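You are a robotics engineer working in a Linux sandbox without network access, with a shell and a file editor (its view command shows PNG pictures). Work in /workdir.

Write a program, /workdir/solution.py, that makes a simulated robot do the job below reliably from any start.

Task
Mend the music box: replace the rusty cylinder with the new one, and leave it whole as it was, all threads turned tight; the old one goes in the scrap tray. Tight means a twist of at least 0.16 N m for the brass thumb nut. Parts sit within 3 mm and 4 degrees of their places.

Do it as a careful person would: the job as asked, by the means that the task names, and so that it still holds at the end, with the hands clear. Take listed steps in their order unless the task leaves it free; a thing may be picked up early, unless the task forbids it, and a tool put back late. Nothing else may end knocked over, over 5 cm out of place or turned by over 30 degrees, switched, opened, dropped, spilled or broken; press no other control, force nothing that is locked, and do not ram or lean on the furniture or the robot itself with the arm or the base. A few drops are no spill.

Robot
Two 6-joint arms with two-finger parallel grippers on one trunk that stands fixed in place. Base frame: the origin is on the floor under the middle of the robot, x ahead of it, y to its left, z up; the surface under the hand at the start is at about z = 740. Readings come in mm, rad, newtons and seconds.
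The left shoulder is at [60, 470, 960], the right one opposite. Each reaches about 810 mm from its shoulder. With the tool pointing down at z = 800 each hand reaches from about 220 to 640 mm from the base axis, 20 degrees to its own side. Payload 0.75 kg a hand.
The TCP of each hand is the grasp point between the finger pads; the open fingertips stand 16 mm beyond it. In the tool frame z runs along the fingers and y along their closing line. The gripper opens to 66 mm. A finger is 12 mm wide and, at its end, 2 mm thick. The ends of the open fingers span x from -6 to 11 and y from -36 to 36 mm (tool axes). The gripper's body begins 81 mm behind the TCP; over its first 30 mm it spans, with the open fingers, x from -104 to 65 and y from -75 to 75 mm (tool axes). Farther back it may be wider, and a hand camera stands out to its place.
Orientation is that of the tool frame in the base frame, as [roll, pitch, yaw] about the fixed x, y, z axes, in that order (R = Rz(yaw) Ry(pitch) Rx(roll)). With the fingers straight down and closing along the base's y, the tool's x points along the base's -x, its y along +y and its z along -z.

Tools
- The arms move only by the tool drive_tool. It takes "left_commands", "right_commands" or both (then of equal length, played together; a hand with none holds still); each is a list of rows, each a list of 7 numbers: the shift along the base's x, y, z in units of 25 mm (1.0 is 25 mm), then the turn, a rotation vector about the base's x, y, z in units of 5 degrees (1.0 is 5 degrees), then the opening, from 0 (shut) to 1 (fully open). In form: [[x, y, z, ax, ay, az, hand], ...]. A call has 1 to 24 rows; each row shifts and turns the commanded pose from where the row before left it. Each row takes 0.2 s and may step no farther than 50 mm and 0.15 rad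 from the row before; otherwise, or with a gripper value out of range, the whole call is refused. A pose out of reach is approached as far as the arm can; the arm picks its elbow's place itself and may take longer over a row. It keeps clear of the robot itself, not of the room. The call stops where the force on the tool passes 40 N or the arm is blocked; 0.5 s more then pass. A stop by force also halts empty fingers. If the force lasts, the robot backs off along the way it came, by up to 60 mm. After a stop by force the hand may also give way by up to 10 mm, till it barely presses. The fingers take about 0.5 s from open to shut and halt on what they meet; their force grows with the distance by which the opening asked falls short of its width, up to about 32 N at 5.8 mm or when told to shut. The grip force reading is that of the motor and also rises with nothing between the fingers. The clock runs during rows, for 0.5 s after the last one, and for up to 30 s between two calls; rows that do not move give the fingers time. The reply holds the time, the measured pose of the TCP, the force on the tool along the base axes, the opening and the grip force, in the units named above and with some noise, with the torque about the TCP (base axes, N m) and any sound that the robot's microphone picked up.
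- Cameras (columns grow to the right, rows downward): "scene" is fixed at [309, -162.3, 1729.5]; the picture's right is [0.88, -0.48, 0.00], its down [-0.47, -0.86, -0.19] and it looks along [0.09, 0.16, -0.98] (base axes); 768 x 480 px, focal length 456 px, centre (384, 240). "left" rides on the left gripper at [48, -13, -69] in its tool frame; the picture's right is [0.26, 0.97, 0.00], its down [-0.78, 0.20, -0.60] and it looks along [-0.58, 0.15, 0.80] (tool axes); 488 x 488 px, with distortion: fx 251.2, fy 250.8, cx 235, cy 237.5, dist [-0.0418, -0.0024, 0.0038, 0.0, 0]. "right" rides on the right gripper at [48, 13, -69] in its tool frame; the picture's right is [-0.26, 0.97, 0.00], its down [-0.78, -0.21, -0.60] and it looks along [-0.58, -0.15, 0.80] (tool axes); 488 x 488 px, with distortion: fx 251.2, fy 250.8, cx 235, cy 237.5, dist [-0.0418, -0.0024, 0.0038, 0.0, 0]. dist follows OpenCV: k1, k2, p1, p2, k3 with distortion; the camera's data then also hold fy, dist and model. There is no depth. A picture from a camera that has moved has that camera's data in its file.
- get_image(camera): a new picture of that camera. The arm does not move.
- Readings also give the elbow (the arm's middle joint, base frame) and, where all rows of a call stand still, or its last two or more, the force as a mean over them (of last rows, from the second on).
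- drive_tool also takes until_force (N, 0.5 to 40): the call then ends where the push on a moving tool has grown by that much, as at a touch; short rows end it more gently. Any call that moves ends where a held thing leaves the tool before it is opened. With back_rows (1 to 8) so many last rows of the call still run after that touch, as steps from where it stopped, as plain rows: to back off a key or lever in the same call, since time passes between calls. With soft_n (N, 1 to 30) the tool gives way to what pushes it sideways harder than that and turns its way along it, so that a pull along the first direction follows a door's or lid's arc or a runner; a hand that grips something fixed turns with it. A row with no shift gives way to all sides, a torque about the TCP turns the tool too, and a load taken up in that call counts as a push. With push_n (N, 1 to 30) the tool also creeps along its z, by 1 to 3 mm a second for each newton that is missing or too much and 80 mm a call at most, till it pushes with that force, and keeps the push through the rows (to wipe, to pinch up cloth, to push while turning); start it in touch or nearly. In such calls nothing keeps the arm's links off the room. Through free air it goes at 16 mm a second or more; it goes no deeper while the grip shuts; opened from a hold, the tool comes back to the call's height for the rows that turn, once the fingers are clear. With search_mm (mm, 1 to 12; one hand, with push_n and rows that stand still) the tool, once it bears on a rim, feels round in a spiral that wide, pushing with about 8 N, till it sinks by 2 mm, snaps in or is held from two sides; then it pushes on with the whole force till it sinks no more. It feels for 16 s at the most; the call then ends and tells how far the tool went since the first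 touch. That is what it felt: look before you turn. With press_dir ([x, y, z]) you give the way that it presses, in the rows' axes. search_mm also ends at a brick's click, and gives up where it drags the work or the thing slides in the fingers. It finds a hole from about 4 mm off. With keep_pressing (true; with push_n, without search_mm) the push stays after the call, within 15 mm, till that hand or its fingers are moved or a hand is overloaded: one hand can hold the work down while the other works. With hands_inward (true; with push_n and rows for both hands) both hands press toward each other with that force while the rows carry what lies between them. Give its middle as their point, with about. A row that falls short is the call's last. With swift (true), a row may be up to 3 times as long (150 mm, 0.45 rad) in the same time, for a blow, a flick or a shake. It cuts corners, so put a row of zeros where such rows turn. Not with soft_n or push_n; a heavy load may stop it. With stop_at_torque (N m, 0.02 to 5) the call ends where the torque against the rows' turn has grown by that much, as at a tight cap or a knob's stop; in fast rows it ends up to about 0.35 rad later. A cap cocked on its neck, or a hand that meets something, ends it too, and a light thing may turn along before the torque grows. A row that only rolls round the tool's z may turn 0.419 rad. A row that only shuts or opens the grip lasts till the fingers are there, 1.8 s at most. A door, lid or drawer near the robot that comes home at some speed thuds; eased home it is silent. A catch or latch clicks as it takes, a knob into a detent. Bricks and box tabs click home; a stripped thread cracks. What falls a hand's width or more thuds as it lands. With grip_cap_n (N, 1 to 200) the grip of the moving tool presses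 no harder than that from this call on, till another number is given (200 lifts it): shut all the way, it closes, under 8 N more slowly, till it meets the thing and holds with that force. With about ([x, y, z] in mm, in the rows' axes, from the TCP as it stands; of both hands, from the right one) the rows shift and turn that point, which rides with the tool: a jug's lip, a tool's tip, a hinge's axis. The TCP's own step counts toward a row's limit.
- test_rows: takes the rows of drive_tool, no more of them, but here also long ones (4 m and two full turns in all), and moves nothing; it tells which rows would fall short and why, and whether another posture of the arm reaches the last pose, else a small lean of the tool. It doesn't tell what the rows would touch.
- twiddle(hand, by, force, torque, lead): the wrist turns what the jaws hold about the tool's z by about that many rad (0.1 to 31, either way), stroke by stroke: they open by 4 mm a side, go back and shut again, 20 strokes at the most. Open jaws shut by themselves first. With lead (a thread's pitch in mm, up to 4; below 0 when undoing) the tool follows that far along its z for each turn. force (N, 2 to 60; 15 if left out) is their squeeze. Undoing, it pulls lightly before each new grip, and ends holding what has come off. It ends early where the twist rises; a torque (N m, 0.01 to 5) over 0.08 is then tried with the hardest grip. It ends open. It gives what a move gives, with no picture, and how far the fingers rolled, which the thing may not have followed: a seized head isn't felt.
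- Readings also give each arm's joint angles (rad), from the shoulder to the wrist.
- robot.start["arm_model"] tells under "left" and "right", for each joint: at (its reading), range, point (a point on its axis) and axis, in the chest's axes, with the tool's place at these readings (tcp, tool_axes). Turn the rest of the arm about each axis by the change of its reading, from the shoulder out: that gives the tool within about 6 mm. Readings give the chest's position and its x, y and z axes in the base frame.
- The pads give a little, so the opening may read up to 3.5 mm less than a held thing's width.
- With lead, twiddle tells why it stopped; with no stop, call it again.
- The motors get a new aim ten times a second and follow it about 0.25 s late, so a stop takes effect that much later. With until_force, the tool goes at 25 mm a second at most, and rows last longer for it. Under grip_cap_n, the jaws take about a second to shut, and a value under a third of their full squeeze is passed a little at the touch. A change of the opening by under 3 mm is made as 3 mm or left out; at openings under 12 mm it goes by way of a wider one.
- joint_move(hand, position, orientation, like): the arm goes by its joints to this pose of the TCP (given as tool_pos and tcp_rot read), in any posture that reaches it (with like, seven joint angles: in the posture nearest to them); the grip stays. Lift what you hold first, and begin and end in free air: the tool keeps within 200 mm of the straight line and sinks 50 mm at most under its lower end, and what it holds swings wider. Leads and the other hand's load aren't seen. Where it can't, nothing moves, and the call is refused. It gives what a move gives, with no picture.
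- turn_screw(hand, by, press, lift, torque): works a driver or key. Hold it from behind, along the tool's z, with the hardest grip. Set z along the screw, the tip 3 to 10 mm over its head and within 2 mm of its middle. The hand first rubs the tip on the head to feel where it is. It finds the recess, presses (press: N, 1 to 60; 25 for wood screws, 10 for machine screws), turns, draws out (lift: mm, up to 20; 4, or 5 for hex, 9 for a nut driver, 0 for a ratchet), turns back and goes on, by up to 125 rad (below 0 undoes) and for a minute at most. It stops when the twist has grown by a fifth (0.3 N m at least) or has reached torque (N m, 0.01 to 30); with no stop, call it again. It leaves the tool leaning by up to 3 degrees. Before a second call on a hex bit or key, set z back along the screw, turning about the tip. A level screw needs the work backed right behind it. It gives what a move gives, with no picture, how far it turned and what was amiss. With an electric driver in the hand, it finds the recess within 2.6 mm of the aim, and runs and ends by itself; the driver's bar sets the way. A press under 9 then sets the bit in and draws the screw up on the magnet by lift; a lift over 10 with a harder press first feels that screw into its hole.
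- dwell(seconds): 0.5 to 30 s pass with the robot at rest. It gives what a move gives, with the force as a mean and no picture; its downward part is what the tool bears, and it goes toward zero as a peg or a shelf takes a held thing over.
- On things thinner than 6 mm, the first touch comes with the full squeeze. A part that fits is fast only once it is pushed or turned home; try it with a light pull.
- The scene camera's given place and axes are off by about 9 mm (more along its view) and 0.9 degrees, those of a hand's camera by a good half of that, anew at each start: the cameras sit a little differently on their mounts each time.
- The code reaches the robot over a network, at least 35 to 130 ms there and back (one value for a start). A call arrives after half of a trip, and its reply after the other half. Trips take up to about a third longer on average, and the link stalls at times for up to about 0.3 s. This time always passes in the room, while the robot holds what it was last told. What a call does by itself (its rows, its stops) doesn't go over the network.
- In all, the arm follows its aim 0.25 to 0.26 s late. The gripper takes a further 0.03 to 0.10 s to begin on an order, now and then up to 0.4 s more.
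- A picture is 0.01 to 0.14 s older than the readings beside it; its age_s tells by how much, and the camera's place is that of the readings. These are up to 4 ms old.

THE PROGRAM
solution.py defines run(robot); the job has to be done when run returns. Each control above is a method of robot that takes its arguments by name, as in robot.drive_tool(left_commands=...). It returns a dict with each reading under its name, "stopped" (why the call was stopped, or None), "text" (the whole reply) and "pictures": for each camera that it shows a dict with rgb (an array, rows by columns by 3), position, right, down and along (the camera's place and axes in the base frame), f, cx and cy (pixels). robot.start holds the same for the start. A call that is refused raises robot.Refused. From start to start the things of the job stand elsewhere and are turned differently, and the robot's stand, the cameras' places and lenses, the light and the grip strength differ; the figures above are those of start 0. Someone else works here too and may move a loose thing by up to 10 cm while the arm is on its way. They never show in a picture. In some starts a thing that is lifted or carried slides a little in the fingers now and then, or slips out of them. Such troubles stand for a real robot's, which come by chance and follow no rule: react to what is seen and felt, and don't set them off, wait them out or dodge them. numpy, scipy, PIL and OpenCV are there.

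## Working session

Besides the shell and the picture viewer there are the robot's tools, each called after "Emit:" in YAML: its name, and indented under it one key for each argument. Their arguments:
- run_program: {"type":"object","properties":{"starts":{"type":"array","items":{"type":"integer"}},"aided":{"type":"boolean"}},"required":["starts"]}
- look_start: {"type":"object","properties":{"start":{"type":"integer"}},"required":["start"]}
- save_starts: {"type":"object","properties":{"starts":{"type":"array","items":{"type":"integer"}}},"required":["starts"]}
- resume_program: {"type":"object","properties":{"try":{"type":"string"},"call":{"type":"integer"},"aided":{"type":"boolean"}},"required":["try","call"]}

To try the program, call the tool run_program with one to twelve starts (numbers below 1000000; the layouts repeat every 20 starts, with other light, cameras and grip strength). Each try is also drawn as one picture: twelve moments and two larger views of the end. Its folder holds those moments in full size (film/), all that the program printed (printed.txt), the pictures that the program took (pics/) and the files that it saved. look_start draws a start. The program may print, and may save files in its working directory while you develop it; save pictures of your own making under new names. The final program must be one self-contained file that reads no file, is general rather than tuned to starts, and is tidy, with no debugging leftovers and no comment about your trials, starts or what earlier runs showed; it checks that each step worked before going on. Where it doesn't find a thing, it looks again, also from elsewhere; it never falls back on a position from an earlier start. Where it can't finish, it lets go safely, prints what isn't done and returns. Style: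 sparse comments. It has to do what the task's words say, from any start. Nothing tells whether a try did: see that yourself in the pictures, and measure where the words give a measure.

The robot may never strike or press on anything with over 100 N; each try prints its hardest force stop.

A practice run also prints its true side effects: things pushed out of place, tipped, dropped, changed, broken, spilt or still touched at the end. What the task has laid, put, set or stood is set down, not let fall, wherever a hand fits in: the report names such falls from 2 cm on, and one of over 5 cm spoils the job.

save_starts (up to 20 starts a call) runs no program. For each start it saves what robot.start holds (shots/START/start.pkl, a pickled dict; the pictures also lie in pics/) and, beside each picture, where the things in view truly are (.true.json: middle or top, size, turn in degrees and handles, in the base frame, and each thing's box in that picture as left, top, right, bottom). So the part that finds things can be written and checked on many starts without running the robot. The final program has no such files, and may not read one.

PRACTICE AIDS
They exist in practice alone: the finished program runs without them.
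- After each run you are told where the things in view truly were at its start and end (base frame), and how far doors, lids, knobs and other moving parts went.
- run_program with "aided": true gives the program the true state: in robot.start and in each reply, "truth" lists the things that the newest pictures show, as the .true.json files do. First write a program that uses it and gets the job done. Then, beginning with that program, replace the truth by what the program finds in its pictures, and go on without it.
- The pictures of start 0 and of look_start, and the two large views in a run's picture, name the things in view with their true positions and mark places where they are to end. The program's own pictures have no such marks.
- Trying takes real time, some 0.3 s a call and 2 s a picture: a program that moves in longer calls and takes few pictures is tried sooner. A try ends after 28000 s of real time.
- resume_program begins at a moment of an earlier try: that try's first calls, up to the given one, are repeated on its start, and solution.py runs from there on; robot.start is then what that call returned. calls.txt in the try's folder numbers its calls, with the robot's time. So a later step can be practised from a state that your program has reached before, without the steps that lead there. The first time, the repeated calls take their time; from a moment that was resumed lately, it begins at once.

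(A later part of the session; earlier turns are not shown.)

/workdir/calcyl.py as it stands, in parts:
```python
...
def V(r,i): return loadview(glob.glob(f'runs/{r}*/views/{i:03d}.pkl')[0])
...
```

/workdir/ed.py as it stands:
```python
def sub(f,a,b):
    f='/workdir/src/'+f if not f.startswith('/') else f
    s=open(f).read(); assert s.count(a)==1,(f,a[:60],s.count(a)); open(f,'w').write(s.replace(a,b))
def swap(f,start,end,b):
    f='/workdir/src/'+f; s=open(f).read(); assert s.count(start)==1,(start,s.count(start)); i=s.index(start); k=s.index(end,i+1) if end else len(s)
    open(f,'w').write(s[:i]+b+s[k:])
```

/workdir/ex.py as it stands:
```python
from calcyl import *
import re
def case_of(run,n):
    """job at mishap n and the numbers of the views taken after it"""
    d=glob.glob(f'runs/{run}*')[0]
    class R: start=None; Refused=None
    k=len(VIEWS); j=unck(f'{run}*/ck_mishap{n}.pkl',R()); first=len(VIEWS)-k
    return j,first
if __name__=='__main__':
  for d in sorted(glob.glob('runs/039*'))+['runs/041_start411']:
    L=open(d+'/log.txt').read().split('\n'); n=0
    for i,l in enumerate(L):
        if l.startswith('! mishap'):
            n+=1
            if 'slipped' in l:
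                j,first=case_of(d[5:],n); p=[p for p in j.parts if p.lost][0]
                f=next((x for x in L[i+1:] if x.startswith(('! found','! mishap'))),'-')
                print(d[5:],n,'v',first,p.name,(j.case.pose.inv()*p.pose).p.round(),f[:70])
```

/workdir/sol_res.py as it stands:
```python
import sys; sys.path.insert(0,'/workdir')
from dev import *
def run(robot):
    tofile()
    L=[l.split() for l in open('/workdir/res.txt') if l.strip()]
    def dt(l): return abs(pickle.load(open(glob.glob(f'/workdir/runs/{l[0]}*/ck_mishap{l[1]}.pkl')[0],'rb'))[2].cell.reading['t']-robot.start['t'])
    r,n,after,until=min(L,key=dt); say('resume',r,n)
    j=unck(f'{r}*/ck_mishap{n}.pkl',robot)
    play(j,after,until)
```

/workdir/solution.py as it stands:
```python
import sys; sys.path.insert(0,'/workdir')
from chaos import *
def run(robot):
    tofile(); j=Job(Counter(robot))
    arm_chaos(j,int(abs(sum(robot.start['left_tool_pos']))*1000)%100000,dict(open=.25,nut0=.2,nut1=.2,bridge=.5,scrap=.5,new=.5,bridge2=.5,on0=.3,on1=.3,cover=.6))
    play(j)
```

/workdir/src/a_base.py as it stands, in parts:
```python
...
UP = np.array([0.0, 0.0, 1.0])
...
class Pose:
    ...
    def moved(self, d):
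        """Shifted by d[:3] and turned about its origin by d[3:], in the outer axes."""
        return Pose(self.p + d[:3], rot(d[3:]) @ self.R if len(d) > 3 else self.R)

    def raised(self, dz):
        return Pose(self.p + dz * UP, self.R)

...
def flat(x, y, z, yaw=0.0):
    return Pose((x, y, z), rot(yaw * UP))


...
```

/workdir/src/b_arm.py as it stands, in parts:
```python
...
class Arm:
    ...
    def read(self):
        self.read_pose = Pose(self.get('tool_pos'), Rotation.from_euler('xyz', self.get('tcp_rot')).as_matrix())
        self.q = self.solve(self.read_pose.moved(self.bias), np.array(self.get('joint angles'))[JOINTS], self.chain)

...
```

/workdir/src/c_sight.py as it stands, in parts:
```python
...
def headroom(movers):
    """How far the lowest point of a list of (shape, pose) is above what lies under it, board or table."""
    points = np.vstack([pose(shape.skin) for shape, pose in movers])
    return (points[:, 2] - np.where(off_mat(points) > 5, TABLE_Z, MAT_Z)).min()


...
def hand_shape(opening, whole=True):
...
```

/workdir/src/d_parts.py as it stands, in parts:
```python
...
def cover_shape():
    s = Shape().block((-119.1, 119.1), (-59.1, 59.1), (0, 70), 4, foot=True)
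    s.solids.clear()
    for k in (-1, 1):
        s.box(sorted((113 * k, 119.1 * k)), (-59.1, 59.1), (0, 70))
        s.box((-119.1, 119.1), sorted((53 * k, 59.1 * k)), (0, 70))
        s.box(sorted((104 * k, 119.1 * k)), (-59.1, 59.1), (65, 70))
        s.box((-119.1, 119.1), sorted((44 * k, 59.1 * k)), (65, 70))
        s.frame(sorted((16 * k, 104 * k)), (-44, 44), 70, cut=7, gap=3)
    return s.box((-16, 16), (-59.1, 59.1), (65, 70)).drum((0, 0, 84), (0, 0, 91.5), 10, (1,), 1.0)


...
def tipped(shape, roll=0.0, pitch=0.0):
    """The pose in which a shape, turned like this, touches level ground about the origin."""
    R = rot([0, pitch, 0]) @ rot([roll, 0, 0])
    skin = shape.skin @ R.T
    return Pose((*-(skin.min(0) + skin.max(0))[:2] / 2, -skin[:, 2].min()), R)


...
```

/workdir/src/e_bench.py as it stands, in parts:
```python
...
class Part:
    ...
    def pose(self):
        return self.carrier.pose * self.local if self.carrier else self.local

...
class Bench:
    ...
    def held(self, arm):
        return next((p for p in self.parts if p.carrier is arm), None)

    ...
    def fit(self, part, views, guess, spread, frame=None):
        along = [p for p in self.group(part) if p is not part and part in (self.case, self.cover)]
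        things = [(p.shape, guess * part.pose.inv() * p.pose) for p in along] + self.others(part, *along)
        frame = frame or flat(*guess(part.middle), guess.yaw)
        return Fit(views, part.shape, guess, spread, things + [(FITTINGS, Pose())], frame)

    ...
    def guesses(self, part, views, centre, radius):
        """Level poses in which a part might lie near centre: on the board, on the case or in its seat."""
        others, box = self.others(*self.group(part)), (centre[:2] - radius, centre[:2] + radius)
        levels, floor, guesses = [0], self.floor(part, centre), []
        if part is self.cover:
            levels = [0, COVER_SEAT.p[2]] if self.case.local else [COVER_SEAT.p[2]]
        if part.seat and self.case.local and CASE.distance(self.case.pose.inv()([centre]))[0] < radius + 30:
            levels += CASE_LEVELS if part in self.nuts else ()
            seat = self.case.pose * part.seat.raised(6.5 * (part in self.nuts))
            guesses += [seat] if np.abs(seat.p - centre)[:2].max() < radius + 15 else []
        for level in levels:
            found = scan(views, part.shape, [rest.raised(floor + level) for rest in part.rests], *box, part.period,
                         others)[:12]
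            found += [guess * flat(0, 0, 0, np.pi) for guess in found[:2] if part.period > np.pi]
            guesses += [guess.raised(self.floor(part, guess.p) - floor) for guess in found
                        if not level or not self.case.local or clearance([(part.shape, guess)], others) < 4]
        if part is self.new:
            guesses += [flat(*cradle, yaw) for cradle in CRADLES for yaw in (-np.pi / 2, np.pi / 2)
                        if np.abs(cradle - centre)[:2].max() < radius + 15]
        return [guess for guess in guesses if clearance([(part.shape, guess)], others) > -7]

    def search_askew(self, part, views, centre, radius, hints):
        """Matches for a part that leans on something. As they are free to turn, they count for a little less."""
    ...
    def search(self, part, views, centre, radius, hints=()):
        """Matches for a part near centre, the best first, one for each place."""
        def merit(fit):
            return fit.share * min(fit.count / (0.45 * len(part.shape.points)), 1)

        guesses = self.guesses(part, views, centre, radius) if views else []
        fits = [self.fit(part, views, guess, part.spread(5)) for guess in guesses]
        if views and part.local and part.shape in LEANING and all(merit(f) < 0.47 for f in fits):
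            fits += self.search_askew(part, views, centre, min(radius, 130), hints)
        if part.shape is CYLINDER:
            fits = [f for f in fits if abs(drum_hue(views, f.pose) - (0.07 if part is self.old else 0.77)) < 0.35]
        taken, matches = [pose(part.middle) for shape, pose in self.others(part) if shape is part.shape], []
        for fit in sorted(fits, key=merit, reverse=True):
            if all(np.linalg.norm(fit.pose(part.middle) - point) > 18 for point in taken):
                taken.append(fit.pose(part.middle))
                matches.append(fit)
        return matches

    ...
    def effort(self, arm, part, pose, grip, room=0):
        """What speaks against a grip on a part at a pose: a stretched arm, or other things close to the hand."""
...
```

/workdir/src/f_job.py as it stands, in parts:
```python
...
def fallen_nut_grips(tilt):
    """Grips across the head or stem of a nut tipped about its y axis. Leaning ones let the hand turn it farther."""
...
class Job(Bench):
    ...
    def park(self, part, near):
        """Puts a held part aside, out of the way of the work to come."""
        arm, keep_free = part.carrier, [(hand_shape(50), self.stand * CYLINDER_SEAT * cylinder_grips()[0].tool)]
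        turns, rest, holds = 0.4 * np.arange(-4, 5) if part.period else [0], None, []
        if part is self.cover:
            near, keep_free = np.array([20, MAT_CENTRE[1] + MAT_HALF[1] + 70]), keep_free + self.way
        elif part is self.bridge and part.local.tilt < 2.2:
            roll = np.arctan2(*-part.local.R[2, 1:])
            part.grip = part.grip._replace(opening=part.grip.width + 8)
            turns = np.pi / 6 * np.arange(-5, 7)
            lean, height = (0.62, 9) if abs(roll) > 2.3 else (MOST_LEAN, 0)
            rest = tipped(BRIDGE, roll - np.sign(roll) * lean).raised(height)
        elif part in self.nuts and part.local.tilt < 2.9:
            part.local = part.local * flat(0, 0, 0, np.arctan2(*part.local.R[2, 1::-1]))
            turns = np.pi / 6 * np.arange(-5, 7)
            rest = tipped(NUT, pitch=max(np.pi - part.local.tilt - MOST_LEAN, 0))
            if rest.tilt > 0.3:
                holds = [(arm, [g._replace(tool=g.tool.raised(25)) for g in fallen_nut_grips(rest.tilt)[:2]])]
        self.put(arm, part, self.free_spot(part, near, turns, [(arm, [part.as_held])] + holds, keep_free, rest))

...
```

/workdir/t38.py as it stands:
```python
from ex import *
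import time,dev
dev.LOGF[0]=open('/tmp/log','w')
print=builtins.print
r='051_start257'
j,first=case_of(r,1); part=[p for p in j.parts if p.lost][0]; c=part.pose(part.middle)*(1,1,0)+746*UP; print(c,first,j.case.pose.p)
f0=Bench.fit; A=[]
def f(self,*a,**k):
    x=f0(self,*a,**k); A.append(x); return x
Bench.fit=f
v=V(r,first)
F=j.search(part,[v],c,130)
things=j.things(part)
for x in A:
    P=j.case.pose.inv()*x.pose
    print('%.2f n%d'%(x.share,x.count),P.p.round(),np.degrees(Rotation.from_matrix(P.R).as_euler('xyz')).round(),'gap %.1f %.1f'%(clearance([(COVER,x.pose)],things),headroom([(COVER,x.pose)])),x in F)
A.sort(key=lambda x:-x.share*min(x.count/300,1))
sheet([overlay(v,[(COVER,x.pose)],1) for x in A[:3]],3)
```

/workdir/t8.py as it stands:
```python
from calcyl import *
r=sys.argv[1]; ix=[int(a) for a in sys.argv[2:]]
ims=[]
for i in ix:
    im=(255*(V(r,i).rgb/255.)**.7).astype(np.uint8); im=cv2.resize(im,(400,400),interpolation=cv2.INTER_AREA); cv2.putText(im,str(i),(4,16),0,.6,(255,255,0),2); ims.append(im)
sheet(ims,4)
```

```bash
cd /workdir; python3 - <<'E'
import sys; sys.path.insert(0,'/workdir')
from ed import *
sub('d_parts.py',"    s.solids.clear()\n","    s.solids, s.skin = [], s.skin[:0]\n")
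sub('e_bench.py',"""            fits += self.search_askew(part, views, centre, min(radius, 130), hints)
""","""            hints = [*hints, *(fit.pose for fit in sorted(fits, key=merit)[-2:])]
            fits += self.search_askew(part, views, centre, min(radius, 130), hints)
""")
E
python3 t38.py; L=runs/051_start259/log.txt; grep -n "^!\|> put\|> pick\|^---" $L | sed -n '/drop bridge2/,$p' | cut -c1-140
```

```text
[  6.39  87.56 746.  ] 15 [  2.24  40.01 746.  ]
0.18 n330 [-1. -7. 39.] [ 0.  0. -0.] gap -2.9 39.0 True
0.21 n342 [-21. -25.  39.] [  0.   0. 179.] gap -2.8 39.0 False
0.19 n300 [ -3. -26.  39.] [  0.   0. 179.] gap -2.8 39.0 False
0.14 n375 [-19. -11.  39.] [  0.   0. 179.] gap -3.0 39.0 False
0.29 n300 [  5. -13.  41.] [-14.   8. 180.] gap -13.0 9.5 False
0.35 n348 [-10. -11.  40.] [-16.   8. 180.] gap -2.9 6.8 False
0.29 n224 [30. 74. 68.] [-48.   4.   5.] gap 4.4 16.1 False
0.15 n492 [21. 55. 84.] [-38.   7.  12.] gap -0.2 34.6 True
0.37 n448 [14. 74. 72.] [  45.   -3. -176.] gap 4.5 24.7 True
0.34 n481 [29. 73. 73.] [-45.   1.   2.] gap 4.6 29.3 False
0.13 n425 [23. 67. 73.] [-32.  -6.  -0.] gap -4.1 29.7 False
0.14 n455 [36. 66. 74.] [ 33.   7. 178.] gap -3.0 27.6 False
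0.16 n434 [ 3. 64. 76.] [  35.    4. -179.] gap -2.5 33.7 True
0.56 n348 [-11. -10.  43.] [-18.   8. 179.] gap -0.7 8.4 True
0.33 n503 [36. 75. 71.] [  45.   -3. -176.] gap 3.8 24.1 True
0.38 n173 [ 3. 70. 70.] [-49.   2.   4.] gap 4.2 21.1 False
1171:--- drop bridge2 at [ 30. 245. 853.] in case [  2.  13. 107.] call 606
1199:! mishap in bridge2 Failed('the bridge has slipped from the fingers') call 606
2517:! examine bridge n980 0.29 t111 [ 146.56 -261.78  752.38]
2616:! examine bridge n1041 0.33 t2 [ 145.63 -239.19  760.75]
2617:! found bridge [ 145.63 -239.19  760.75] tilt 2
2618: > pick r bridge 
2757:! examine bridge n975 0.29 t180 [  46.86 -252.57  762.65]
3425:! examine bridge n1254 0.42 t0 [ 60.44 247.66 803.33]
3426:! found bridge [ 60.44 247.66 803.33] tilt 0
3451:! mishap in bridge2 Failed('the right hand does not get round the bridge') call 826
3454: > pick l bridge 
3485: > put l bridge [130. 248. 746.]
3510: > pick l bridge   
3576: > pick l thumb nut   
3604:--- drop on0 at [ 60. 354. 853.] in case [-108.   34.  107.] call 925
3635:! mishap in on0 Failed('the thumb nut has slipped from the fingers') call 925
3744:! examine thumb nut n471 0.43 t180 [ 65.43 391.3  759.45]
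3828:! examine thumb nut n533 0.46 t180 [ 65.4  391.44 759.45]
3829:! found thumb nut [ 65.4  391.44 759.45] tilt 180
3830: > pick l thumb nut 
3881:! mishap in on0 Failed('there is no room to put the thumb nut down') call 960
```

```bash
cd /workdir; L=runs/051_start259/log.txt; sed -n 3830,3880p $L | cut -c1-150 | grep -v "^    \|creep"; sed -n 1199,1260p $L | cut -c1-110 | grep -v "share 0.[012]"; grep -n "look v" $L | awk -F: '$1>1199' | head -4
```

```text
 > pick l thumb nut 
 > reach_for l thumb nut  
 > travel l [ 76.4 403.  832. ]
  c945 t1770 l n23 p   78.4  402.1  833.4 tilt 10.8 q5  0.88 op 66.0 F  -3.5   0.4   1.0 Tz  0.08 
  look v212 grid 2372 0.85 [-0.02  0.3  -0.29 -0.09 -0.07  0.  ]
   fit v212 thumb nu s4.0 share 0.41 n 177 d  -0.0   0.1   0.0 |   0.0  -0.0   0.7
  c947 t1772 l n5 p   69.3  398.7  797.7 tilt 11.4 q5  0.88 op 23.2 F   0.2  -0.1   1.5 Tz -0.06 
  look v213 grid 2105 0.87 [ 0.19 -0.96 -0.31  0.38  0.06  0.08]
   fit v213 thumb nu s2.0 share 0.45 n 167 d   0.1   0.1   0.0 |   0.0  -0.0   0.2
  c949 t1774 l n5 p   69.2  396.4  784.9 tilt 11.7 q5  0.87 op 23.2 F  -0.4  -0.1   2.1 Tz -0.04 
  c950 t1774 l n1 p   69.2  396.3  781.8 tilt 11.6 q5  0.87 op 23.2 F  -0.2  -0.2   0.9 Tz -0.04 
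  c951 t1775 l n1 p   69.5  396.1  779.8 tilt 11.6 q5  0.87 op 23.2 F  -0.1  -0.4   0.9 Tz -0.11 
  c952 t1776 l n1 p   69.2  394.9  777.7 tilt 11.6 q5  0.87 op 23.2 F  -0.3   0.6   0.8 Tz -0.03 
  c953 t1777 l n1 p   69.3  395.0  776.7 tilt 11.6 q5  0.87 op 23.2 F   1.2  -0.6   1.2 Tz -0.07 
  c954 t1777 l n1 p   69.4  395.0  776.2 tilt 11.6 q5  0.87 op 23.2 F   0.5   0.1   1.2 Tz -0.01 
  c955 t1778 l n1 p   69.1  394.4  774.6 tilt 11.6 q5  0.87 op 23.2 F   0.4  -0.4   1.8 Tz -0.04 
  c956 t1779 l n1 p   69.0  394.4  773.5 tilt 11.5 q5  0.87 op 23.2 F   1.4   0.6   3.0 Tz -0.03 
  c957 t1780 l n1 p   69.0  394.3  773.4 tilt 11.7 q5  0.86 op 13.7 F   1.9   0.7   7.0 Tz -0.05 
  look v214 grid 1518 0.86 [ 0.33 -0.66 -0.1   0.21  0.07  0.07]
   fit v214 thumb nu s2.0 share 0.49 n  80 d   0.6   0.6  -1.3 |   0.0   0.0   0.0
 > lift l 
  c959 t1782 l n8 p   72.7  393.4  789.5 tilt 11.6 q5  0.87 op 13.7 F   0.9   0.5  -2.6 Tz  0.00 
  c960 t1783 l n1 p   65.8  395.3  796.8 tilt 11.6 q5  0.87 op 13.7 F   3.9  -0.4  -2.7 Tz  0.06 
Traceback (most recent call last):
  File "/workdir/dev.py", line 117, in g
  File "/workdir/src/f_job.py", line 64, in <lambda>
  File "/workdir/src/f_job.py", line 403, in screw_on
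  File "/workdir/src/f_job.py", line 366, in start_nut
  File "/workdir/src/f_job.py", line 140, in fetch
  File "/workdir/src/f_job.py", line 182, in stand_up
  File "/workdir/src/f_job.py", line 208, in park
  File "/workdir/src/e_bench.py", line 454, in free_spot
dev.Failed: there is no room to put the thumb nut down

! mishap in bridge2 Failed('the bridge has slipped from the fingers') call 606
== checkpoint mishap3 call 606 t 776.6
Starting the step over: the bridge has slipped from the fingers
  c607 t778 l n1 p   29.7  246.3  880.1 tilt 0.8 q5 -1.06 op 30.0 F   0.7  -1.6  -0.3 Tz -0.03 
  c608 t779 l n5 p   31.0  246.3  918.6 tilt 1.4 q5 -1.06 op 30.0 F   0.3  -0.7  -1.8 Tz  0.03 
  c609 t780 l n2 p   30.5  246.7  943.5 tilt 1.5 q5 -1.06 op 66.0 F   0.5  -0.3  -1.5 Tz  0.02 
 > find l bridge  
 > travel l [ 55.4 244.7 958.4]
  c610 t783 l n11 p   56.5  245.7  959.0 tilt 11.3 q5 -0.02 op 66.0 F  -3.4   2.7  -0.7 Tz -0.02 
  look v99 grid 2747 1.00 [ 0.53  0.28  0.13 -0.07  0.12 -0.1 ]
   fit v99 bridge   s5.0 share 0.30 n 431 d   3.3  -0.5   0.0 |   0.0   0.0   3.6
   fit v99 bridge   s5.0 share 0.44 n  21 d  -3.7  -2.5   0.0 |   0.0   0.0  -0.4
   fit v99 bridge   s5.0 share 0.33 n  74 d  -0.1  -1.3   0.0 |   0.0   0.0  -0.3
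   fit v99 bridge   s5.0 share 0.31 n 364 d   3.5   1.0 -21.7 | -12.3   5.6  -1.6
   fit v99 bridge   s5.0 share 0.37 n 394 d   0.9  -1.6  -1.9 |  -2.8   6.8   0.5
   fit v99 bridge   s5.0 share 0.35 n 344 d  -4.2   0.2  -4.7 |  -0.6  -5.0   3.5
   fit v99 bridge   s5.0 share 0.30 n 383 d   0.3   0.7  -5.6 |   7.4  -1.6  -2.0
   fit v99 bridge   s5.0 share 0.30 n 378 d   0.2   0.7  -5.2 |   7.5  -1.2  -1.9
   fit v99 bridge   s5.0 share 0.38 n 271 d  -1.5  -3.5   7.3 |   7.3   4.3   0.2
   fit v99 bridge   s5.0 share 0.40 n 379 d   3.2  -1.9   1.7 |   7.6  12.8   4.7
   fit v99 bridge   s5.0 share 0.38 n 396 d   1.0   1.3  -4.1 | -13.8   7.2  -4.2
   fit v99 bridge   s5.0 share 0.42 n 394 d   1.4   0.9  -5.0 | -21.5   7.9  -6.0
 > travel l [ 89.4 254.8 923.8]
  c612 t790 l n2 p   89.5  255.6  923.2 tilt 11.7 q5 -0.01 op 66.0 F  -3.8   2.6   0.3 Tz -0.01 
  look v100 grid 1817 1.00 [-0.83  0.08  1.09  0.06  0.09 -0.06]
   fit v100 bridge   s5.0 share 0.32 n 384 d   0.7   1.1  -8.4 |   7.4   9.0  -2.1
   fit v100 bridge   s5.0 share 0.57 n 324 d   3.1  -1.4  -6.1 |   0.3  -2.3   4.1
   fit v100 bridge   s5.0 share 0.54 n 294 d  -1.1   0.5  -6.1 |  -1.7  -2.6  -2.6
   fit v100 bridge   s5.0 share 0.34 n 386 d  -4.7  -1.3 -10.2 |  -5.0  -4.1   4.2
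   fit v100 bridge   s5.0 share 0.51 n 367 d  -0.9   1.0  -5.3 |  -0.5  -1.0  -2.2
   fit v100 bridge   s5.0 share 0.56 n 455 d   3.1  -6.3 -14.1 |  -0.9   0.4  -2.2
 > travel l [ 29.6 244.4 913.8]
  c614 t795 l n12 p   25.9  243.0  912.4 tilt 15.8 q5  1.40 op 66.0 F   3.4  -3.3  -1.0 Tz  0.05 
  look v101 grid 2101 0.97 [ 0.31  0.13 -0.37  0.03 -0.08 -0.04]
   fit v101 bridge   s5.0 share 0.44 n 328 d  -0.4  -0.1 -15.0 |   7.0 -12.1   0.9
1208:  look v99 grid 2747 1.00 [ 0.53  0.28  0.13 -0.07  0.12 -0.1 ]
1234:  look v100 grid 1817 1.00 [-0.83  0.08  1.09  0.06  0.09 -0.06]
1249:  look v101 grid 2101 0.97 [ 0.31  0.13 -0.37  0.03 -0.08 -0.04]
1271:  look v102 grid 2634 1.00 [ 0.77  0.12 -0.17  0.11  0.06  0.26]
```

```bash
cd /workdir; cat > t40.py <<'E'
from ex import *
import time,dev
dev.LOGF[0]=open('/tmp/log','w')
print=builtins.print
j,first=case_of('051_start259',6); arm=j.cell.left; part=j.held(arm)
print(part.local.p,np.degrees(part.local.tilt),part.grip.opening)
rest=tipped(NUT,pitch=max(np.pi-part.local.tilt-MOST_LEAN,0)); print(np.degrees(rest.tilt))
for yaw in np.arange(6)*np.pi/3:
    spot=flat(0,330,746,yaw)*rest; g=part.as_held
    print(headroom([(hand_shape(round(g.opening+14)),spot*g.tool)]),np.degrees((spot*g.tool).tilt),j.effort(arm,part,spot,g,14),[(round(headroom([(hand_shape(round(g.opening+14)),spot*g.tool.raised(25))]),1),j.effort(arm,part,spot,g._replace(tool=g.tool.raised(25)),14)) for g in fallen_nut_grips(rest.tilt)[:2]])
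E
python3 t40.py; python3 t8.py 051_start259 99 100 101 102
```

```text
[ 3.85 -0.    1.4 ] 11.459155902616434 23
127.28788284796431
11.723028062191474 138.74703875058077 359.56800937463265 [(np.float64(-11.0), inf), (np.float64(-12.3), inf)]
11.723028062191474 138.74703875058077 359.56800937463265 [(np.float64(-11.0), inf), (np.float64(-12.3), inf)]
11.723028062191474 138.74703875058077 724.2646261561226 [(np.float64(-11.0), inf), (np.float64(-12.3), inf)]
11.723028062191474 138.74703875058077 360.14584822402793 [(np.float64(-11.0), inf), (np.float64(-12.3), inf)]
11.723028062191474 138.74703875058077 359.56800937463055 [(np.float64(-11.0), inf), (np.float64(-12.3), inf)]
11.723028062191474 138.74703875058077 359.56800937463265 [(np.float64(-11.0), inf), (np.float64(-12.3), inf)]
```

View /workdir/v/o1.png

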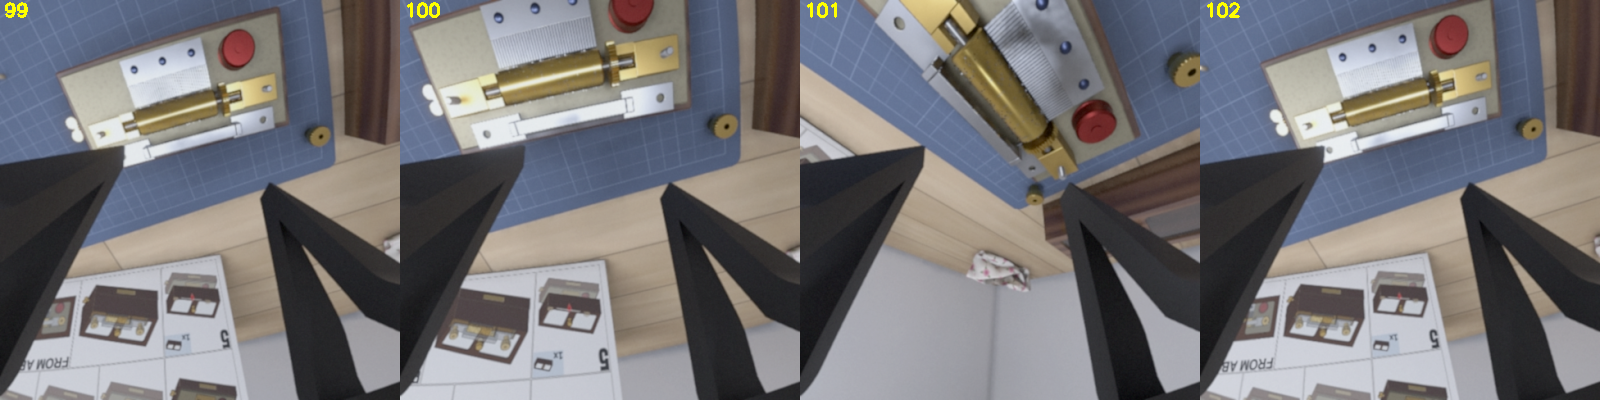

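```bash
cd /workdir; python3 - <<'E'
import sys; sys.path.insert(0,'/workdir')
from ed import *
sub('f_job.py',"""                holds = [(arm, [g._replace(tool=g.tool.raised(25)) for g in fallen_nut_grips(rest.tilt)[:2]])]
""","""                next_grips = fallen_nut_grips(rest.tilt)[:2]
                holds = [(arm, [grip._replace(tool=grip.tool.moved(25 * rest.R[2])) for grip in next_grips])]
""")
sub('e_bench.py',"levels += CASE_LEVELS if part in self.nuts else ()","levels += CASE_LEVELS if part is not self.cover else ()")
E
grep -n "def moved" -A5 src/a_base.py; cat > t41.py <<'E'
from ex import *
import time,dev
dev.LOGF[0]=open('/tmp/log','w')
print=builtins.print
for a in sys.argv[1:]:
    r,n=a.split(':'); j,first=case_of(r,int(n)); part=[p for p in j.parts if p.lost][0]; c=part.pose(part.middle)*(1,1,0)+746*UP
    t0=time.time(); F=j.search(part,[V(r,first)],c,130)
    L=open(glob.glob(f'runs/{r}*')[0]+'/log.txt').read().split(f'checkpoint mishap{n} ')[1]; f=[l for l in L.split('\n') if l.startswith('! found')][:1]
    print(a,part.name,'%.0fs'%(time.time()-t0),' | '.join('%.2f n%d %s t%.0f'%(x.share,x.count,x.pose(part.middle).round(),np.degrees(x.pose.tilt)) for x in F[:2]),'  ',f[0][-36:] if f else '')
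E
python3 t41.py 051_start259:3 051_start259:1 051_start259:2 051_start253:1 051_start253:2 051_start254:1 051_start254:2 051_start254:3 051_start255:1 051_start255:2 051_start258:5 051_start258:6 051_start260:3 051_start260:4 041_start411:1 039_start250:4 039_start252:1
```

```text
63:    def moved(self, d):
64-        """Shifted by d[:3] and turned about its origin by d[3:], in the outer axes."""
65-        return Pose(self.p + d[:3], rot(d[3:]) @ self.R if len(d) > 3 else self.R)
66-
67-    def raised(self, dz):
68-        return Pose(self.p + dz * UP, self.R)
051_start259:3 bridge 5s 0.53 n406 [ 61. 248. 803.] t0 | 0.32 n459 [ 63. 269. 803.] t0    dge [ 145.63 -239.19  760.75] tilt 2
051_start259:1 bridge 5s 0.57 n451 [118. 237. 758.] t0 | 0.33 n457 [115. 212. 758.] t0    bridge [117.64 237.47 757.85] tilt 0
051_start259:2 rusty cylinder 2s 0.54 n323 [-87.  19. 760.] t1    linder [-86.89  18.55 760.  ] tilt 1
051_start253:1 new cylinder 5s 0.44 n291 [-127.  -49.  760.] t1 | 0.18 n324 [-230.  -86.  754.] t1    der [-126.59  -49.05  760.  ] tilt 1
051_start253:2 bridge 8s 0.52 n474 [ 54. 273. 789.] t20 | 0.31 n440 [ 34. 283. 803.] t0    ridge [ 53.13 273.34 788.23] tilt 19
051_start254:1 rusty cylinder 2s 0.52 n262 [-13. -95. 760.] t1    linder [-12.64 -94.43 760.  ] tilt 1
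051_start254:2 new cylinder 5s 0.46 n317 [-47. -95. 760.] t1 | 0.34 n278 [-18.  50. 817.] t2    linder [-47.13 -95.14 760.  ] tilt 1
051_start254:3 bridge 5s 0.73 n478 [114. 308. 755.] t108 | 0.39 n266 [ 44.  96. 830.] t0    idge [113.38 308.34 755.  ] tilt 108
051_start255:1 rusty cylinder 2s 0.53 n270 [ -7. 158. 814.] t32 | 0.30 n312 [-14. 160. 831.] t1    inder [ -7.18 158.03 814.3 ] tilt 32
051_start255:2 bridge 5s 0.59 n432 [ -0. 195. 803.] t0 | 0.42 n433 [ -8. 158. 829.] t0    bridge [  0.12 194.6  803.78] tilt 0
051_start258:5 rusty cylinder 2s 0.55 n344 [-142.   61.  760.] t1    der [-142.02   60.51  760.  ] tilt 1
051_start258:6 new cylinder 2s 0.48 n296 [-114.   65.  760.] t1 | 0.31 n307 [-35. 211. 831.] t1    der [-115.29   65.58  760.  ] tilt 1
051_start260:3 bridge 9s 0.31 n295 [-183.  208.  789.] t110 | 0.30 n340 [-73. 262. 803.] t180    ridge [-61.9  246.01 817.12] tilt 12
051_start260:4 rusty cylinder 2s 0.50 n343 [-54. -83. 760.] t1    linder [-54.58 -82.31 760.  ] tilt 1
041_start411:1 bridge 9s 0.53 n468 [ 15. 272. 814.] t11 | 0.25 n339 [-57. 213. 803.] t180    bridge [-58.12 234.63 803.05] tilt 0
039_start250:4 bridge 9s 0.48 n486 [-53. 235. 812.] t19 | 0.39 n308 [-10. 144. 840.] t100    
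039_start252:1 bridge 5s 0.65 n473 [ 87. 138. 758.] t0 | 0.30 n386 [ 80. 167. 758.] t180    bridge [ 86.86 138.11 757.85] tilt 0
```

```bash
cd /workdir; L=runs/051_start258/log.txt; awk '/^  c/ {n=substr($1,2)+0} (n>=262 && n<=270 || n>=302 && n<=313) && /^  c|^ >|^!/' $L | cut -c1-175; L=runs/051_start260/log.txt; awk '/^  c/ {n=substr($1,2)+0} (n>=79 && n<=84 || n>=399 && n<=404) && /^  c|^ >|^!/' $L | cut -c1-175; grep -n "side effects\|dropped" -r runs/051_start258/*.txt | head -5; ls runs/051_start258
```

```text
  c262 t321 l n1 p   72.2  354.8  861.8 tilt 0.6 q5 -2.66 op 36.3 F  -1.2   0.3   0.4 Tz  0.01 
  c263 t321 l n1 p   73.6  355.2  860.5 tilt 0.1 q5 -2.65 op 36.3 F   1.7  -0.2   1.8 Tz  0.02 
  c264 t322 l n1 p   73.8  354.9  860.0 tilt 0.1 q5 -2.65 op 36.3 F   1.2  -0.7   1.5 Tz  0.02 
  c265 t323 l n1 p   73.8  354.9  859.5 tilt 0.2 q5 -2.65 op 24.4 F   3.0  -0.5   7.7 Tz -0.01 
  c266 t327 l n14 p   73.4  354.7  859.7 tilt 0.4 q5  2.65 op 24.4 F   1.1  -0.2   5.1 Tz  0.01 
  c267 t327 l n1 p   74.7  354.2  862.8 tilt 0.5 q5  2.65 op 24.4 F  -1.9   1.2  -2.8 Tz -0.01 
  c268 t328 l n1 p   74.8  354.2  863.7 tilt 0.4 q5  2.65 op 24.4 F   0.4   0.9  -1.3 Tz -0.03 
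 > lift l 
  c269 t330 l n8 p   73.1  354.7  876.2 tilt 0.3 q5  2.65 op 0.0 F  -0.3   0.0  -2.4 Tz  0.02 stopped in row 8 (left hand): the held thing left the tool; the commanded pose is
! mishap in nut0 Failed('the thumb nut has slipped from the fingers') call 269
  c270 t331 l n1 p   73.6  354.5  876.2 tilt 0.3 q5  2.64 op 30.0 F   2.7  -1.1   1.2 Tz  0.00 
  c302 t378 l n1 p   72.2  355.1  861.2 tilt 0.2 q5 -2.65 op 36.0 F  -1.0   0.8   1.3 Tz  0.00 
  c303 t379 l n1 p   72.4  355.1  860.1 tilt 0.3 q5 -2.65 op 36.0 F  -1.1   0.3   1.4 Tz -0.03 
  c304 t380 l n1 p   72.3  354.6  859.8 tilt 0.3 q5 -2.66 op 24.4 F  -1.7  -0.1   3.0 Tz -0.03 
  c305 t382 l n14 p   76.3  376.9  856.3 tilt 1.4 q5 -0.87 op 0.0 F   1.5   0.3   0.5 Tz -0.01 stopped in row 5 (left hand): the held thing left the tool; the commanded pose i
  c306 t383 l n1 p   75.4  377.2  856.5 tilt 1.2 q5 -0.87 op 0.0 F   0.8   0.6  -2.2 Tz  0.00 
  c307 t384 l n1 p   74.8  377.2  857.1 tilt 1.0 q5 -0.88 op 0.0 F   0.3  -0.3  -3.0 Tz -0.01 
  c308 t384 l n1 p   74.5  377.4  857.5 tilt 1.0 q5 -0.87 op 0.0 F  -1.1   0.9  -2.5 Tz  0.01 
  c309 t385 l n1 p   74.8  377.3  858.4 tilt 1.0 q5 -0.87 op 0.0 F  -0.1   0.1  -2.2 Tz  0.01 
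  c310 t386 l n1 p   74.7  377.3  860.2 tilt 1.0 q5 -0.87 op 0.0 F   0.5   0.1  -2.4 Tz -0.04 
  c311 t387 l n1 p   75.3  377.1  862.0 tilt 1.0 q5 -0.87 op 0.0 F  -0.6  -1.2  -1.9 Tz  0.00 
 > lift l 
  c312 t389 l n8 p   75.4  376.6  875.2 tilt 1.0 q5 -0.87 op 0.0 F   0.8  -0.8  -1.6 Tz  0.02 
! mishap in nut0 Failed('the thumb nut has slipped from the fingers') call 312
  c313 t390 l n1 p   76.1  375.8  877.2 tilt 1.0 q5 -0.87 op 30.0 F  -1.2  -0.2  -2.7 Tz  0.06 
  c79 t146 l n1 p   -3.4  318.5  853.7 tilt 23.2 q5 -1.45 op 45.9 F  -2.6   1.4   0.2 Tz -0.01 
  c80 t147 l n1 p   -1.9  318.1  853.7 tilt 23.2 q5 -1.46 op 45.9 F  -2.6   0.7   0.0 Tz  0.02 
  c81 t148 l n1 p   -1.5  317.3  853.9 tilt 23.4 q5 -1.46 op 20.8 F  -3.1   2.2   0.8 Tz -0.04 
 > lift l 
  c83 t150 l n8 p   -1.6  318.1  870.8 tilt 23.3 q5 -1.40 op 20.8 F  -0.1   0.6  -5.4 Tz  0.07 
  c84 t152 l n2 p   -0.8  317.0  895.7 tilt 23.6 q5 -1.33 op 0.0 F   0.0  -0.1  -2.4 Tz  0.04 stopped in row 2 (left hand): the held thing left the tool; the commanded pose is
! mishap in open Failed('the cover has slipped from the fingers') call 84
  c399 t589 l n1 p  -22.8  185.9  846.2 tilt 0.3 q5 -1.06 op 30.0 F   0.1  -0.4   1.1 Tz  0.03 
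  c400 t590 l n1 p  -22.5  186.0  845.9 tilt 0.2 q5 -1.06 op 11.6 F  -0.3   0.0   6.6 Tz -0.01 
 > lift l 
  c402 t592 l n8 p  -21.9  185.4  860.2 tilt 0.4 q5 -1.05 op 11.6 F   0.3   0.3  -5.1 Tz -0.01 
  c403 t594 l n2 p  -22.9  186.0  876.2 tilt 0.3 q5 -1.06 op 11.6 F   0.3   0.5  -3.9 Tz  0.03 
 > put l bridge [-110.  332.  746.]
 > travel l [-109.9  332.6  800.5]
  c404 t600 l n11 p  -78.1  277.5  881.6 tilt 0.7 q5 -1.17 op 0.0 F  -0.5  -0.4  -0.6 Tz -0.03 stopped in row 7 (left hand): the held thing left the tool; the commanded pose i
! mishap in bridge Failed('the bridge has slipped from the fingers') call 404
calls.txt
ck_back.pkl
ck_bridge.pkl
ck_bridge2.pkl
ck_cover.pkl
ck_end.pkl
ck_mishap1.pkl
ck_mishap2.pkl
ck_mishap3.pkl
ck_mishap4.pkl
ck_mishap5.pkl
ck_mishap6.pkl
ck_mishap7.pkl
ck_mishap8.pkl
ck_new.pkl
ck_nut0.pkl
ck_nut1.pkl
ck_on0.pkl
ck_on1.pkl
ck_open.pkl
ck_scrap.pkl
ck_slid.pkl
ck_survey.pkl
film
film.png
log.txt
pics
printed.txt
solution.py
views
```

```bash
cd /workdir; L=runs/051_start258/log.txt; grep "^  c305 \|^  c269 " $L | cut -c90-400; grep -h "stopped in" runs/041*/log.txt runs/051*/log.txt | sed 's/.*stopped in row [0-9]*//' | cut -c1-150 | sed 's/[0-9.]\+/N/g' | sort | uniq -c; awk '/^  c/ {n=substr($1,2)+0} (n>=270 && n<=304) && /^ >|^!|height|look v/' $L | cut -c1-100 | tail -32
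```

```text
0.02 stopped in row 8 (left hand): the held thing left the tool; the commanded pose is now the measured one
-0.01 stopped in row 5 (left hand): the held thing left the tool; the commanded pose is now the measured one
      9  (left hand): the held thing left the tool; the commanded pose is now the measured one
     31  (left hand): the torque grew by the amount asked; the commanded pose is now the measured one
 > find l thumb nut  
 > travel l [100.  364.6 909. ]
  look v58 grid 1055 0.98 [-0.2   0.46 -0.07 -0.13 -0.01 -0.01]
 > travel l [ 94.5 367.4 909.6]
  look v59 grid 1086 0.99 [-0.31 -0.4   0.24  0.02 -0.07  0.06]
 > travel l [ 56.7 364.  911.6]
  look v60 grid 1061 0.98 [ 0.47 -1.05 -0.13  0.1   0.06  0.  ]
 > travel l [ 89.8 362.4 911.6]
  look v61 grid 1503 0.95 [-0.61  0.11 -0.14 -0.08 -0.07  0.05]
! examine thumb nut n535 0.54 t0 [ 72.98 354.75 842.95]
! found thumb nut [ 72.98 354.75 842.95] tilt 0
 > reach_for l thumb nut 
 > travel l [ 73.3 354.1 919. ]
  look v62 grid 2776 0.97 [-0.34 -0.33  0.26  0.04 -0.06  0.01]
  look v63 grid 2567 0.96 [-0.11  0.17  0.78  0.01 -0.09  0.  ]
 > creep l [ 72.8 354.1 859. ]    
  look v64 grid 2489 0.96 [-0.37 -0.12 -0.17  0.05 -0.04 -0.01]
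 > creep l [ 73.  354.6 859.5]    
height 6.952760564144228
```

```bash
cd /workdir; L=runs/051_start258/log.txt; awk '/^  c/ {n=substr($1,2)+0; z=$8; op=$14} /^ > (put|let_go|pick|seat)|^! (found|mishap)|^---|checkpoint [a-ln-z]/ {print n, "z",z, $0} /creep left/ {l=$4} /let_go/ {print "       left",l}' $L | cut -c1-110 | grep -v "^       left -\?0\." | head -90
```

```text
20 z 906.4 ! found scrap tray [  78.96 -210.1   758.5 ] tilt 0
27 z 905.9 ! found new cylinder [ -79.7  -229.83  767.  ] tilt 0
37 z 955.4 ! found cover [ 30.86 151.57 830.75] tilt 0
37 z 955.4 == checkpoint survey call 38 t 61.2
37 z 955.4  > pick l cover 
59 z 959.6  > put l cover [ 22. 524. 740.]
61 z 963.6 --- drop open at [ 25. 431. 874.] in case [-204. -192.  128.] call 61
61 z 963.6 ! mishap in open Failed('the cover has slipped from the fingers') call 61
72 z 913.2 ! found cover [ 29.65 388.93 791.75] tilt 0
72 z 913.2  > pick l cover 
88 z 876.3  > put l cover [ 22. 548. 740.]
96 z 830.7  > let_go l cover
99 z 893.3 == checkpoint open call 100 t 147.7
166 z 848.6  > let_go l bridge
169 z 911.3 == checkpoint slid call 170 t 198.4
269 z 876.2 ! mishap in nut0 Failed('the thumb nut has slipped from the fingers') call 269
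281 z 913.5 ! found thumb nut [ 72.98 354.75 842.95] tilt 0
312 z 875.2 ! mishap in nut0 Failed('the thumb nut has slipped from the fingers') call 312
323 z 912.2 ! found thumb nut [ 73.54 354.25 842.95] tilt 0
351 z 885.6  > put l thumb nut [154. 404. 746.]
353 z 884.1 --- drop nut0 at [149. 404. 853.] in case [-169.   36.  107.] call 353
353 z 884.1 ! mishap in nut0 Failed('the thumb nut has slipped from the fingers') call 353
364 z 831.7 ! found thumb nut [127.32 389.96 759.45] tilt 0
364 z 831.7  > pick l thumb nut   
380 z 799.2  > put l thumb nut [142. 404. 746.]
389 z 775.3  > let_go l thumb nut
392 z 834.1 == checkpoint nut0 call 393 t 500.5
478 z 882.2  > put l thumb nut [-62. 392. 746.]
488 z 774.9  > let_go l thumb nut
       left 2.3
491 z 837.4 == checkpoint nut1 call 492 t 637.8
491 z 837.4  > pick l bridge   
508 z 875.9  > put l bridge [ 82. 212. 746.]
524 z 773.2  > let_go l bridge
       left -1.3
527 z 829.1 == checkpoint bridge call 528 t 682.3
527 z 829.1  > pick l rusty cylinder 
543 z 863.7  > put l rusty cylinder [-146.   32.  760.]
546 z 884.1 --- drop scrap at [-148.   36.  873.] in case [302.  63. 127.] call 546
546 z 884.1 ! mishap in scrap Failed('the rusty cylinder has slipped from the fingers') call 546
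557 z 853.9 ! found rusty cylinder [-142.02   60.51  760.  ] tilt 1
557 z 853.9  > pick r rusty cylinder   
577 z 856.1  > put r rusty cylinder [  79.3 -210.3  765. ]
591 z 772.6  > let_go r rusty cylinder
       left -1.5
594 z 834.3 == checkpoint scrap call 595 t 770.7
594 z 834.3  > pick r new cylinder 
612 z 800.9  > put r new cylinder [-146.   32.  760.]
625 z 770.6  > let_go r new cylinder
628 z 829.7  > pick l new cylinder   
646 z 793.6  > seat l new cylinder  
649 z 877.7 --- drop new at [-98. 107. 868.] in case [216.  53. 122.] call 649
649 z 877.7 ! mishap in new Failed('the new cylinder has slipped from the fingers') call 649
660 z 852.7 ! found new cylinder [-115.29   65.58  760.  ] tilt 1
660 z 852.7  > pick l new cylinder   
677 z 791.4  > seat l new cylinder  
702 z 822.1  > let_go l new cylinder [ 18.  294.2 814.3] case
705 z 876.8 == checkpoint new call 706 t 901.6
705 z 876.8  > pick l bridge   
722 z 798.9  > seat l bridge  
746 z 847.4  > let_go l bridge [ 17.8 294.2 818. ] case
749 z 907.4 == checkpoint bridge2 call 750 t 941.3
749 z 907.4  > pick l thumb nut   
766 z 802.8  > seat l thumb nut    
892 z 853.3  > let_go l thumb nut
895 z 913.9 == checkpoint on0 call 895 t 1126.9
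895 z 913.9  > pick l thumb nut   
911 z 799.8  > seat l thumb nut    
914 z 894.7 --- drop on1 at [-59. 351. 865.] in case [  8. -82. 119.] call 914
914 z 894.7 ! mishap in on1 Failed('the thumb nut has slipped from the fingers') call 914
925 z 828.2 ! found thumb nut [-61.47 361.09 759.45] tilt 0
925 z 828.2  > pick l thumb nut   
943 z 800.6  > seat l thumb nut    
1065 z 851.9  > let_go l thumb nut
1068 z 913.5 == checkpoint on1 call 1068 t 1359.8
1138 z 849.1  > let_go l bridge
1141 z 902.9 == checkpoint back call 1142 t 1417.1
1141 z 902.9  > pick l cover  
1159 z 853.2  > seat l cover  
1162 z 964.4 --- drop cover at [ 28. 401. 877.] in case [-175. -173.  131.] call 1162
1162 z 964.4 ! mishap in cover Failed('the cover has slipped from the fingers') call 1162
1173 z 914.4 ! found cover [ 15.21 460.88 790.73] tilt 3
1173 z 914.4  > pick l cover  
1190 z 859.9  > seat l cover  
1211 z 875.0  > let_go l cover [ 40.9 156.  785. ] case
1214 z 934.5 == checkpoint cover call 1215 t 1523.7
1216 z 1008.6 == checkpoint end call 1216 t 1527.0
```

```bash
cd /workdir; cat > res.txt <<'E'
051_start257 1 survey open
051_start259 5 bridge2 on0
051_start256 1 slid nut1
E
cp sol_res.py solution.py; grep -h "checkpoint mishap" runs/051_start257/log.txt runs/051_start259/log.txt runs/051_start256/log.txt | head -9
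```

```text
== checkpoint mishap1 call 58 t 92.4
== checkpoint mishap1 call 359 t 466.9
== checkpoint mishap2 call 459 t 594.2
== checkpoint mishap3 call 606 t 776.6
== checkpoint mishap4 call 826 t 1614.2
== checkpoint mishap5 call 925 t 1721.3
== checkpoint mishap6 call 960 t 1782.9
== checkpoint mishap1 call 254 t 316.7
== checkpoint mishap2 call 412 t 575.8
```

Emit:
resume_program:
  try: "051_start257"
  call: 58
  aided: true

```text
start 257: the program ran to its end; ended at 176 s after 45 calls; force stops 0; side effects: none; picture: runs/052_start257/film.png
truly, at the start (base frame, mm): walnut music box case middle [396.0, 47.0, 788.0], turned -94.0 degrees; new cylinder middle [347.0, -201.0, 760.0], turned -157.0 degrees; steel bridge middle [409.0, 57.0, 830.0], turned -94.0 degrees; glazed cover middle [397.0, 58.0, 832.0], turned -94.0 degrees; brass thumb nut middle [415.0, 139.0, 836.0], turned -94.0 degrees; brass thumb nut middle [403.0, -25.0, 836.0], turned -94.0 degrees; rusty cylinder middle [409.0, 57.0, 815.0], turned -94.0 degrees; scrap tray top [487.0, -232.0, 750.0], turned -89.0 degrees; blue craft board middle [396.0, 28.0, 755.0], turned -89.0 degrees; scrap tray middle [487.0, -232.0, 759.0], turned -89.0 degrees; music box leaflet middle [737.0, 56.0, 873.0], turned -93.0 degrees
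truly, at the end (base frame, mm): walnut music box case middle [396.0, 47.0, 788.0], turned -94.0 degrees; new cylinder middle [347.0, -201.0, 761.0], turned -157.0 degrees; steel bridge middle [409.0, 57.0, 830.0], turned -94.0 degrees; glazed cover middle [405.0, 541.0, 787.0], turned -1.0 degrees; brass thumb nut middle [415.0, 139.0, 836.0], turned -94.0 degrees; brass thumb nut middle [403.0, -25.0, 836.0], turned -94.0 degrees; rusty cylinder middle [409.0, 57.0, 815.0], turned -94.0 degrees; scrap tray top [487.0, -232.0, 750.0], turned -89.0 degrees; scrap tray middle [487.0, -232.0, 759.0], turned -89.0 degrees; napkin middle [799.0, 635.0, 765.0], its own corners [[830.0, 727.0, 742.0], [777.0, 669.0, 750.0], [818.0, 518.0, 740.0], [869.0, 544.0, 788.0]], 18% lying open; blue craft board middle [396.0, 28.0, 755.0], turned -89.0 degrees
resume 051_start257 1
done 103 176.1 cpu 32 MB 174
```

Emit:
resume_program:
  try: "051_start259"
  call: 925
  aided: true

```text
start 259: the program ran to its end; ended at 2722 s after 656 calls; force stops 0; side effects: none; picture: runs/053_start259/film.png
truly, at the start (base frame, mm): walnut music box case middle [487.0, 146.0, 788.0], turned -94.0 degrees; new cylinder middle [334.0, -258.0, 767.0], turned -89.0 degrees; steel bridge middle [500.0, 156.0, 830.0], turned -94.0 degrees; glazed cover middle [488.0, 157.0, 832.0], turned -94.0 degrees; brass thumb nut middle [505.0, 238.0, 836.0], turned -94.0 degrees; brass thumb nut middle [494.0, 74.0, 836.0], turned -94.0 degrees; rusty cylinder middle [500.0, 156.0, 815.0], turned -94.0 degrees; blue craft board middle [411.0, -17.0, 755.0], turned -89.0 degrees; scrap tray middle [500.0, -278.0, 759.0], turned -89.0 degrees; music box leaflet middle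 [753.0, -19.0, 873.0], turned -99.0 degrees
truly, at the end (base frame, mm): walnut music box case middle [415.0, 218.0, 788.0], turned -89.0 degrees; new cylinder middle [427.0, 228.0, 815.0], turned -89.0 degrees; steel bridge middle [427.0, 229.0, 830.0], turned -89.0 degrees; glazed cover middle [426.0, 498.0, 787.0], turned -2.0 degrees; brass thumb nut middle [425.0, 311.0, 836.0], turned -103.0 degrees; brass thumb nut middle [322.0, 316.0, 759.0], turned 158.0 degrees; rusty cylinder middle [500.0, -278.0, 765.0], turned 91.0 degrees; scrap tray top [504.0, -278.0, 750.0], turned -89.0 degrees; scrap tray middle [504.0, -278.0, 759.0], turned -89.0 degrees; blue craft board middle [411.0, -17.0, 755.0], turned -89.0 degrees
resume 051_start259 5
! mishap in on0 Failed('the thumb nut has slipped from the fingers') call 1091
! mishap in on0 Failed('the thumb nut has slipped from the fingers') call 1119
! mishap in on0 Failed('a thumb nut binds on its thread') call 1446
done 1581 2721.8 cpu 183 MB 169
```

Emit:
resume_program:
  try: "051_start256"
  call: 254
  aided: true

```text
start 256: the program ran to its end; ended at 776 s after 301 calls; force stops 0; side effects: none; picture: runs/054_start256/film.png
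truly, at the start (base frame, mm): walnut music box case middle [471.0, 39.0, 788.0], turned -107.0 degrees; new cylinder middle [312.0, -207.0, 767.0], turned -92.0 degrees; steel bridge middle [485.0, 45.0, 830.0], turned -107.0 degrees; glazed cover middle [474.0, 49.0, 832.0], turned -107.0 degrees; brass thumb nut middle [509.0, 124.0, 836.0], turned -107.0 degrees; brass thumb nut middle [462.0, -33.0, 836.0], turned -107.0 degrees; rusty cylinder middle [485.0, 45.0, 815.0], turned -107.0 degrees; scrap tray top [476.0, -235.0, 750.0], turned -92.0 degrees; scrap tray middle [476.0, -235.0, 759.0], turned -92.0 degrees; blue craft board middle [401.0, 30.0, 755.0], turned -92.0 degrees; music box leaflet middle [743.0, -83.0, 873.0], turned -91.0 degrees
truly, at the end (base frame, mm): walnut music box case middle [394.0, 206.0, 788.0], turned -110.0 degrees; new cylinder middle [312.0, -206.0, 767.0], turned -92.0 degrees; steel bridge middle [409.0, 212.0, 830.0], turned -110.0 degrees; glazed cover middle [443.0, 554.0, 787.0], turned -176.0 degrees; brass thumb nut middle [449.0, 400.0, 759.0], turned -104.0 degrees; brass thumb nut middle [352.0, 391.0, 759.0], turned 151.0 degrees; rusty cylinder middle [409.0, 211.0, 815.0], turned -110.0 degrees; scrap tray top [476.0, -235.0, 750.0], turned -92.0 degrees; scrap tray middle [476.0, -235.0, 759.0], turned -92.0 degrees; blue craft board middle [401.0, 31.0, 755.0], turned -92.0 degrees
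resume 051_start256 1
! mishap in nut1 Failed('something is in the way of the thumb nut') call 510
done 555 775.5 cpu 105 MB 178
```

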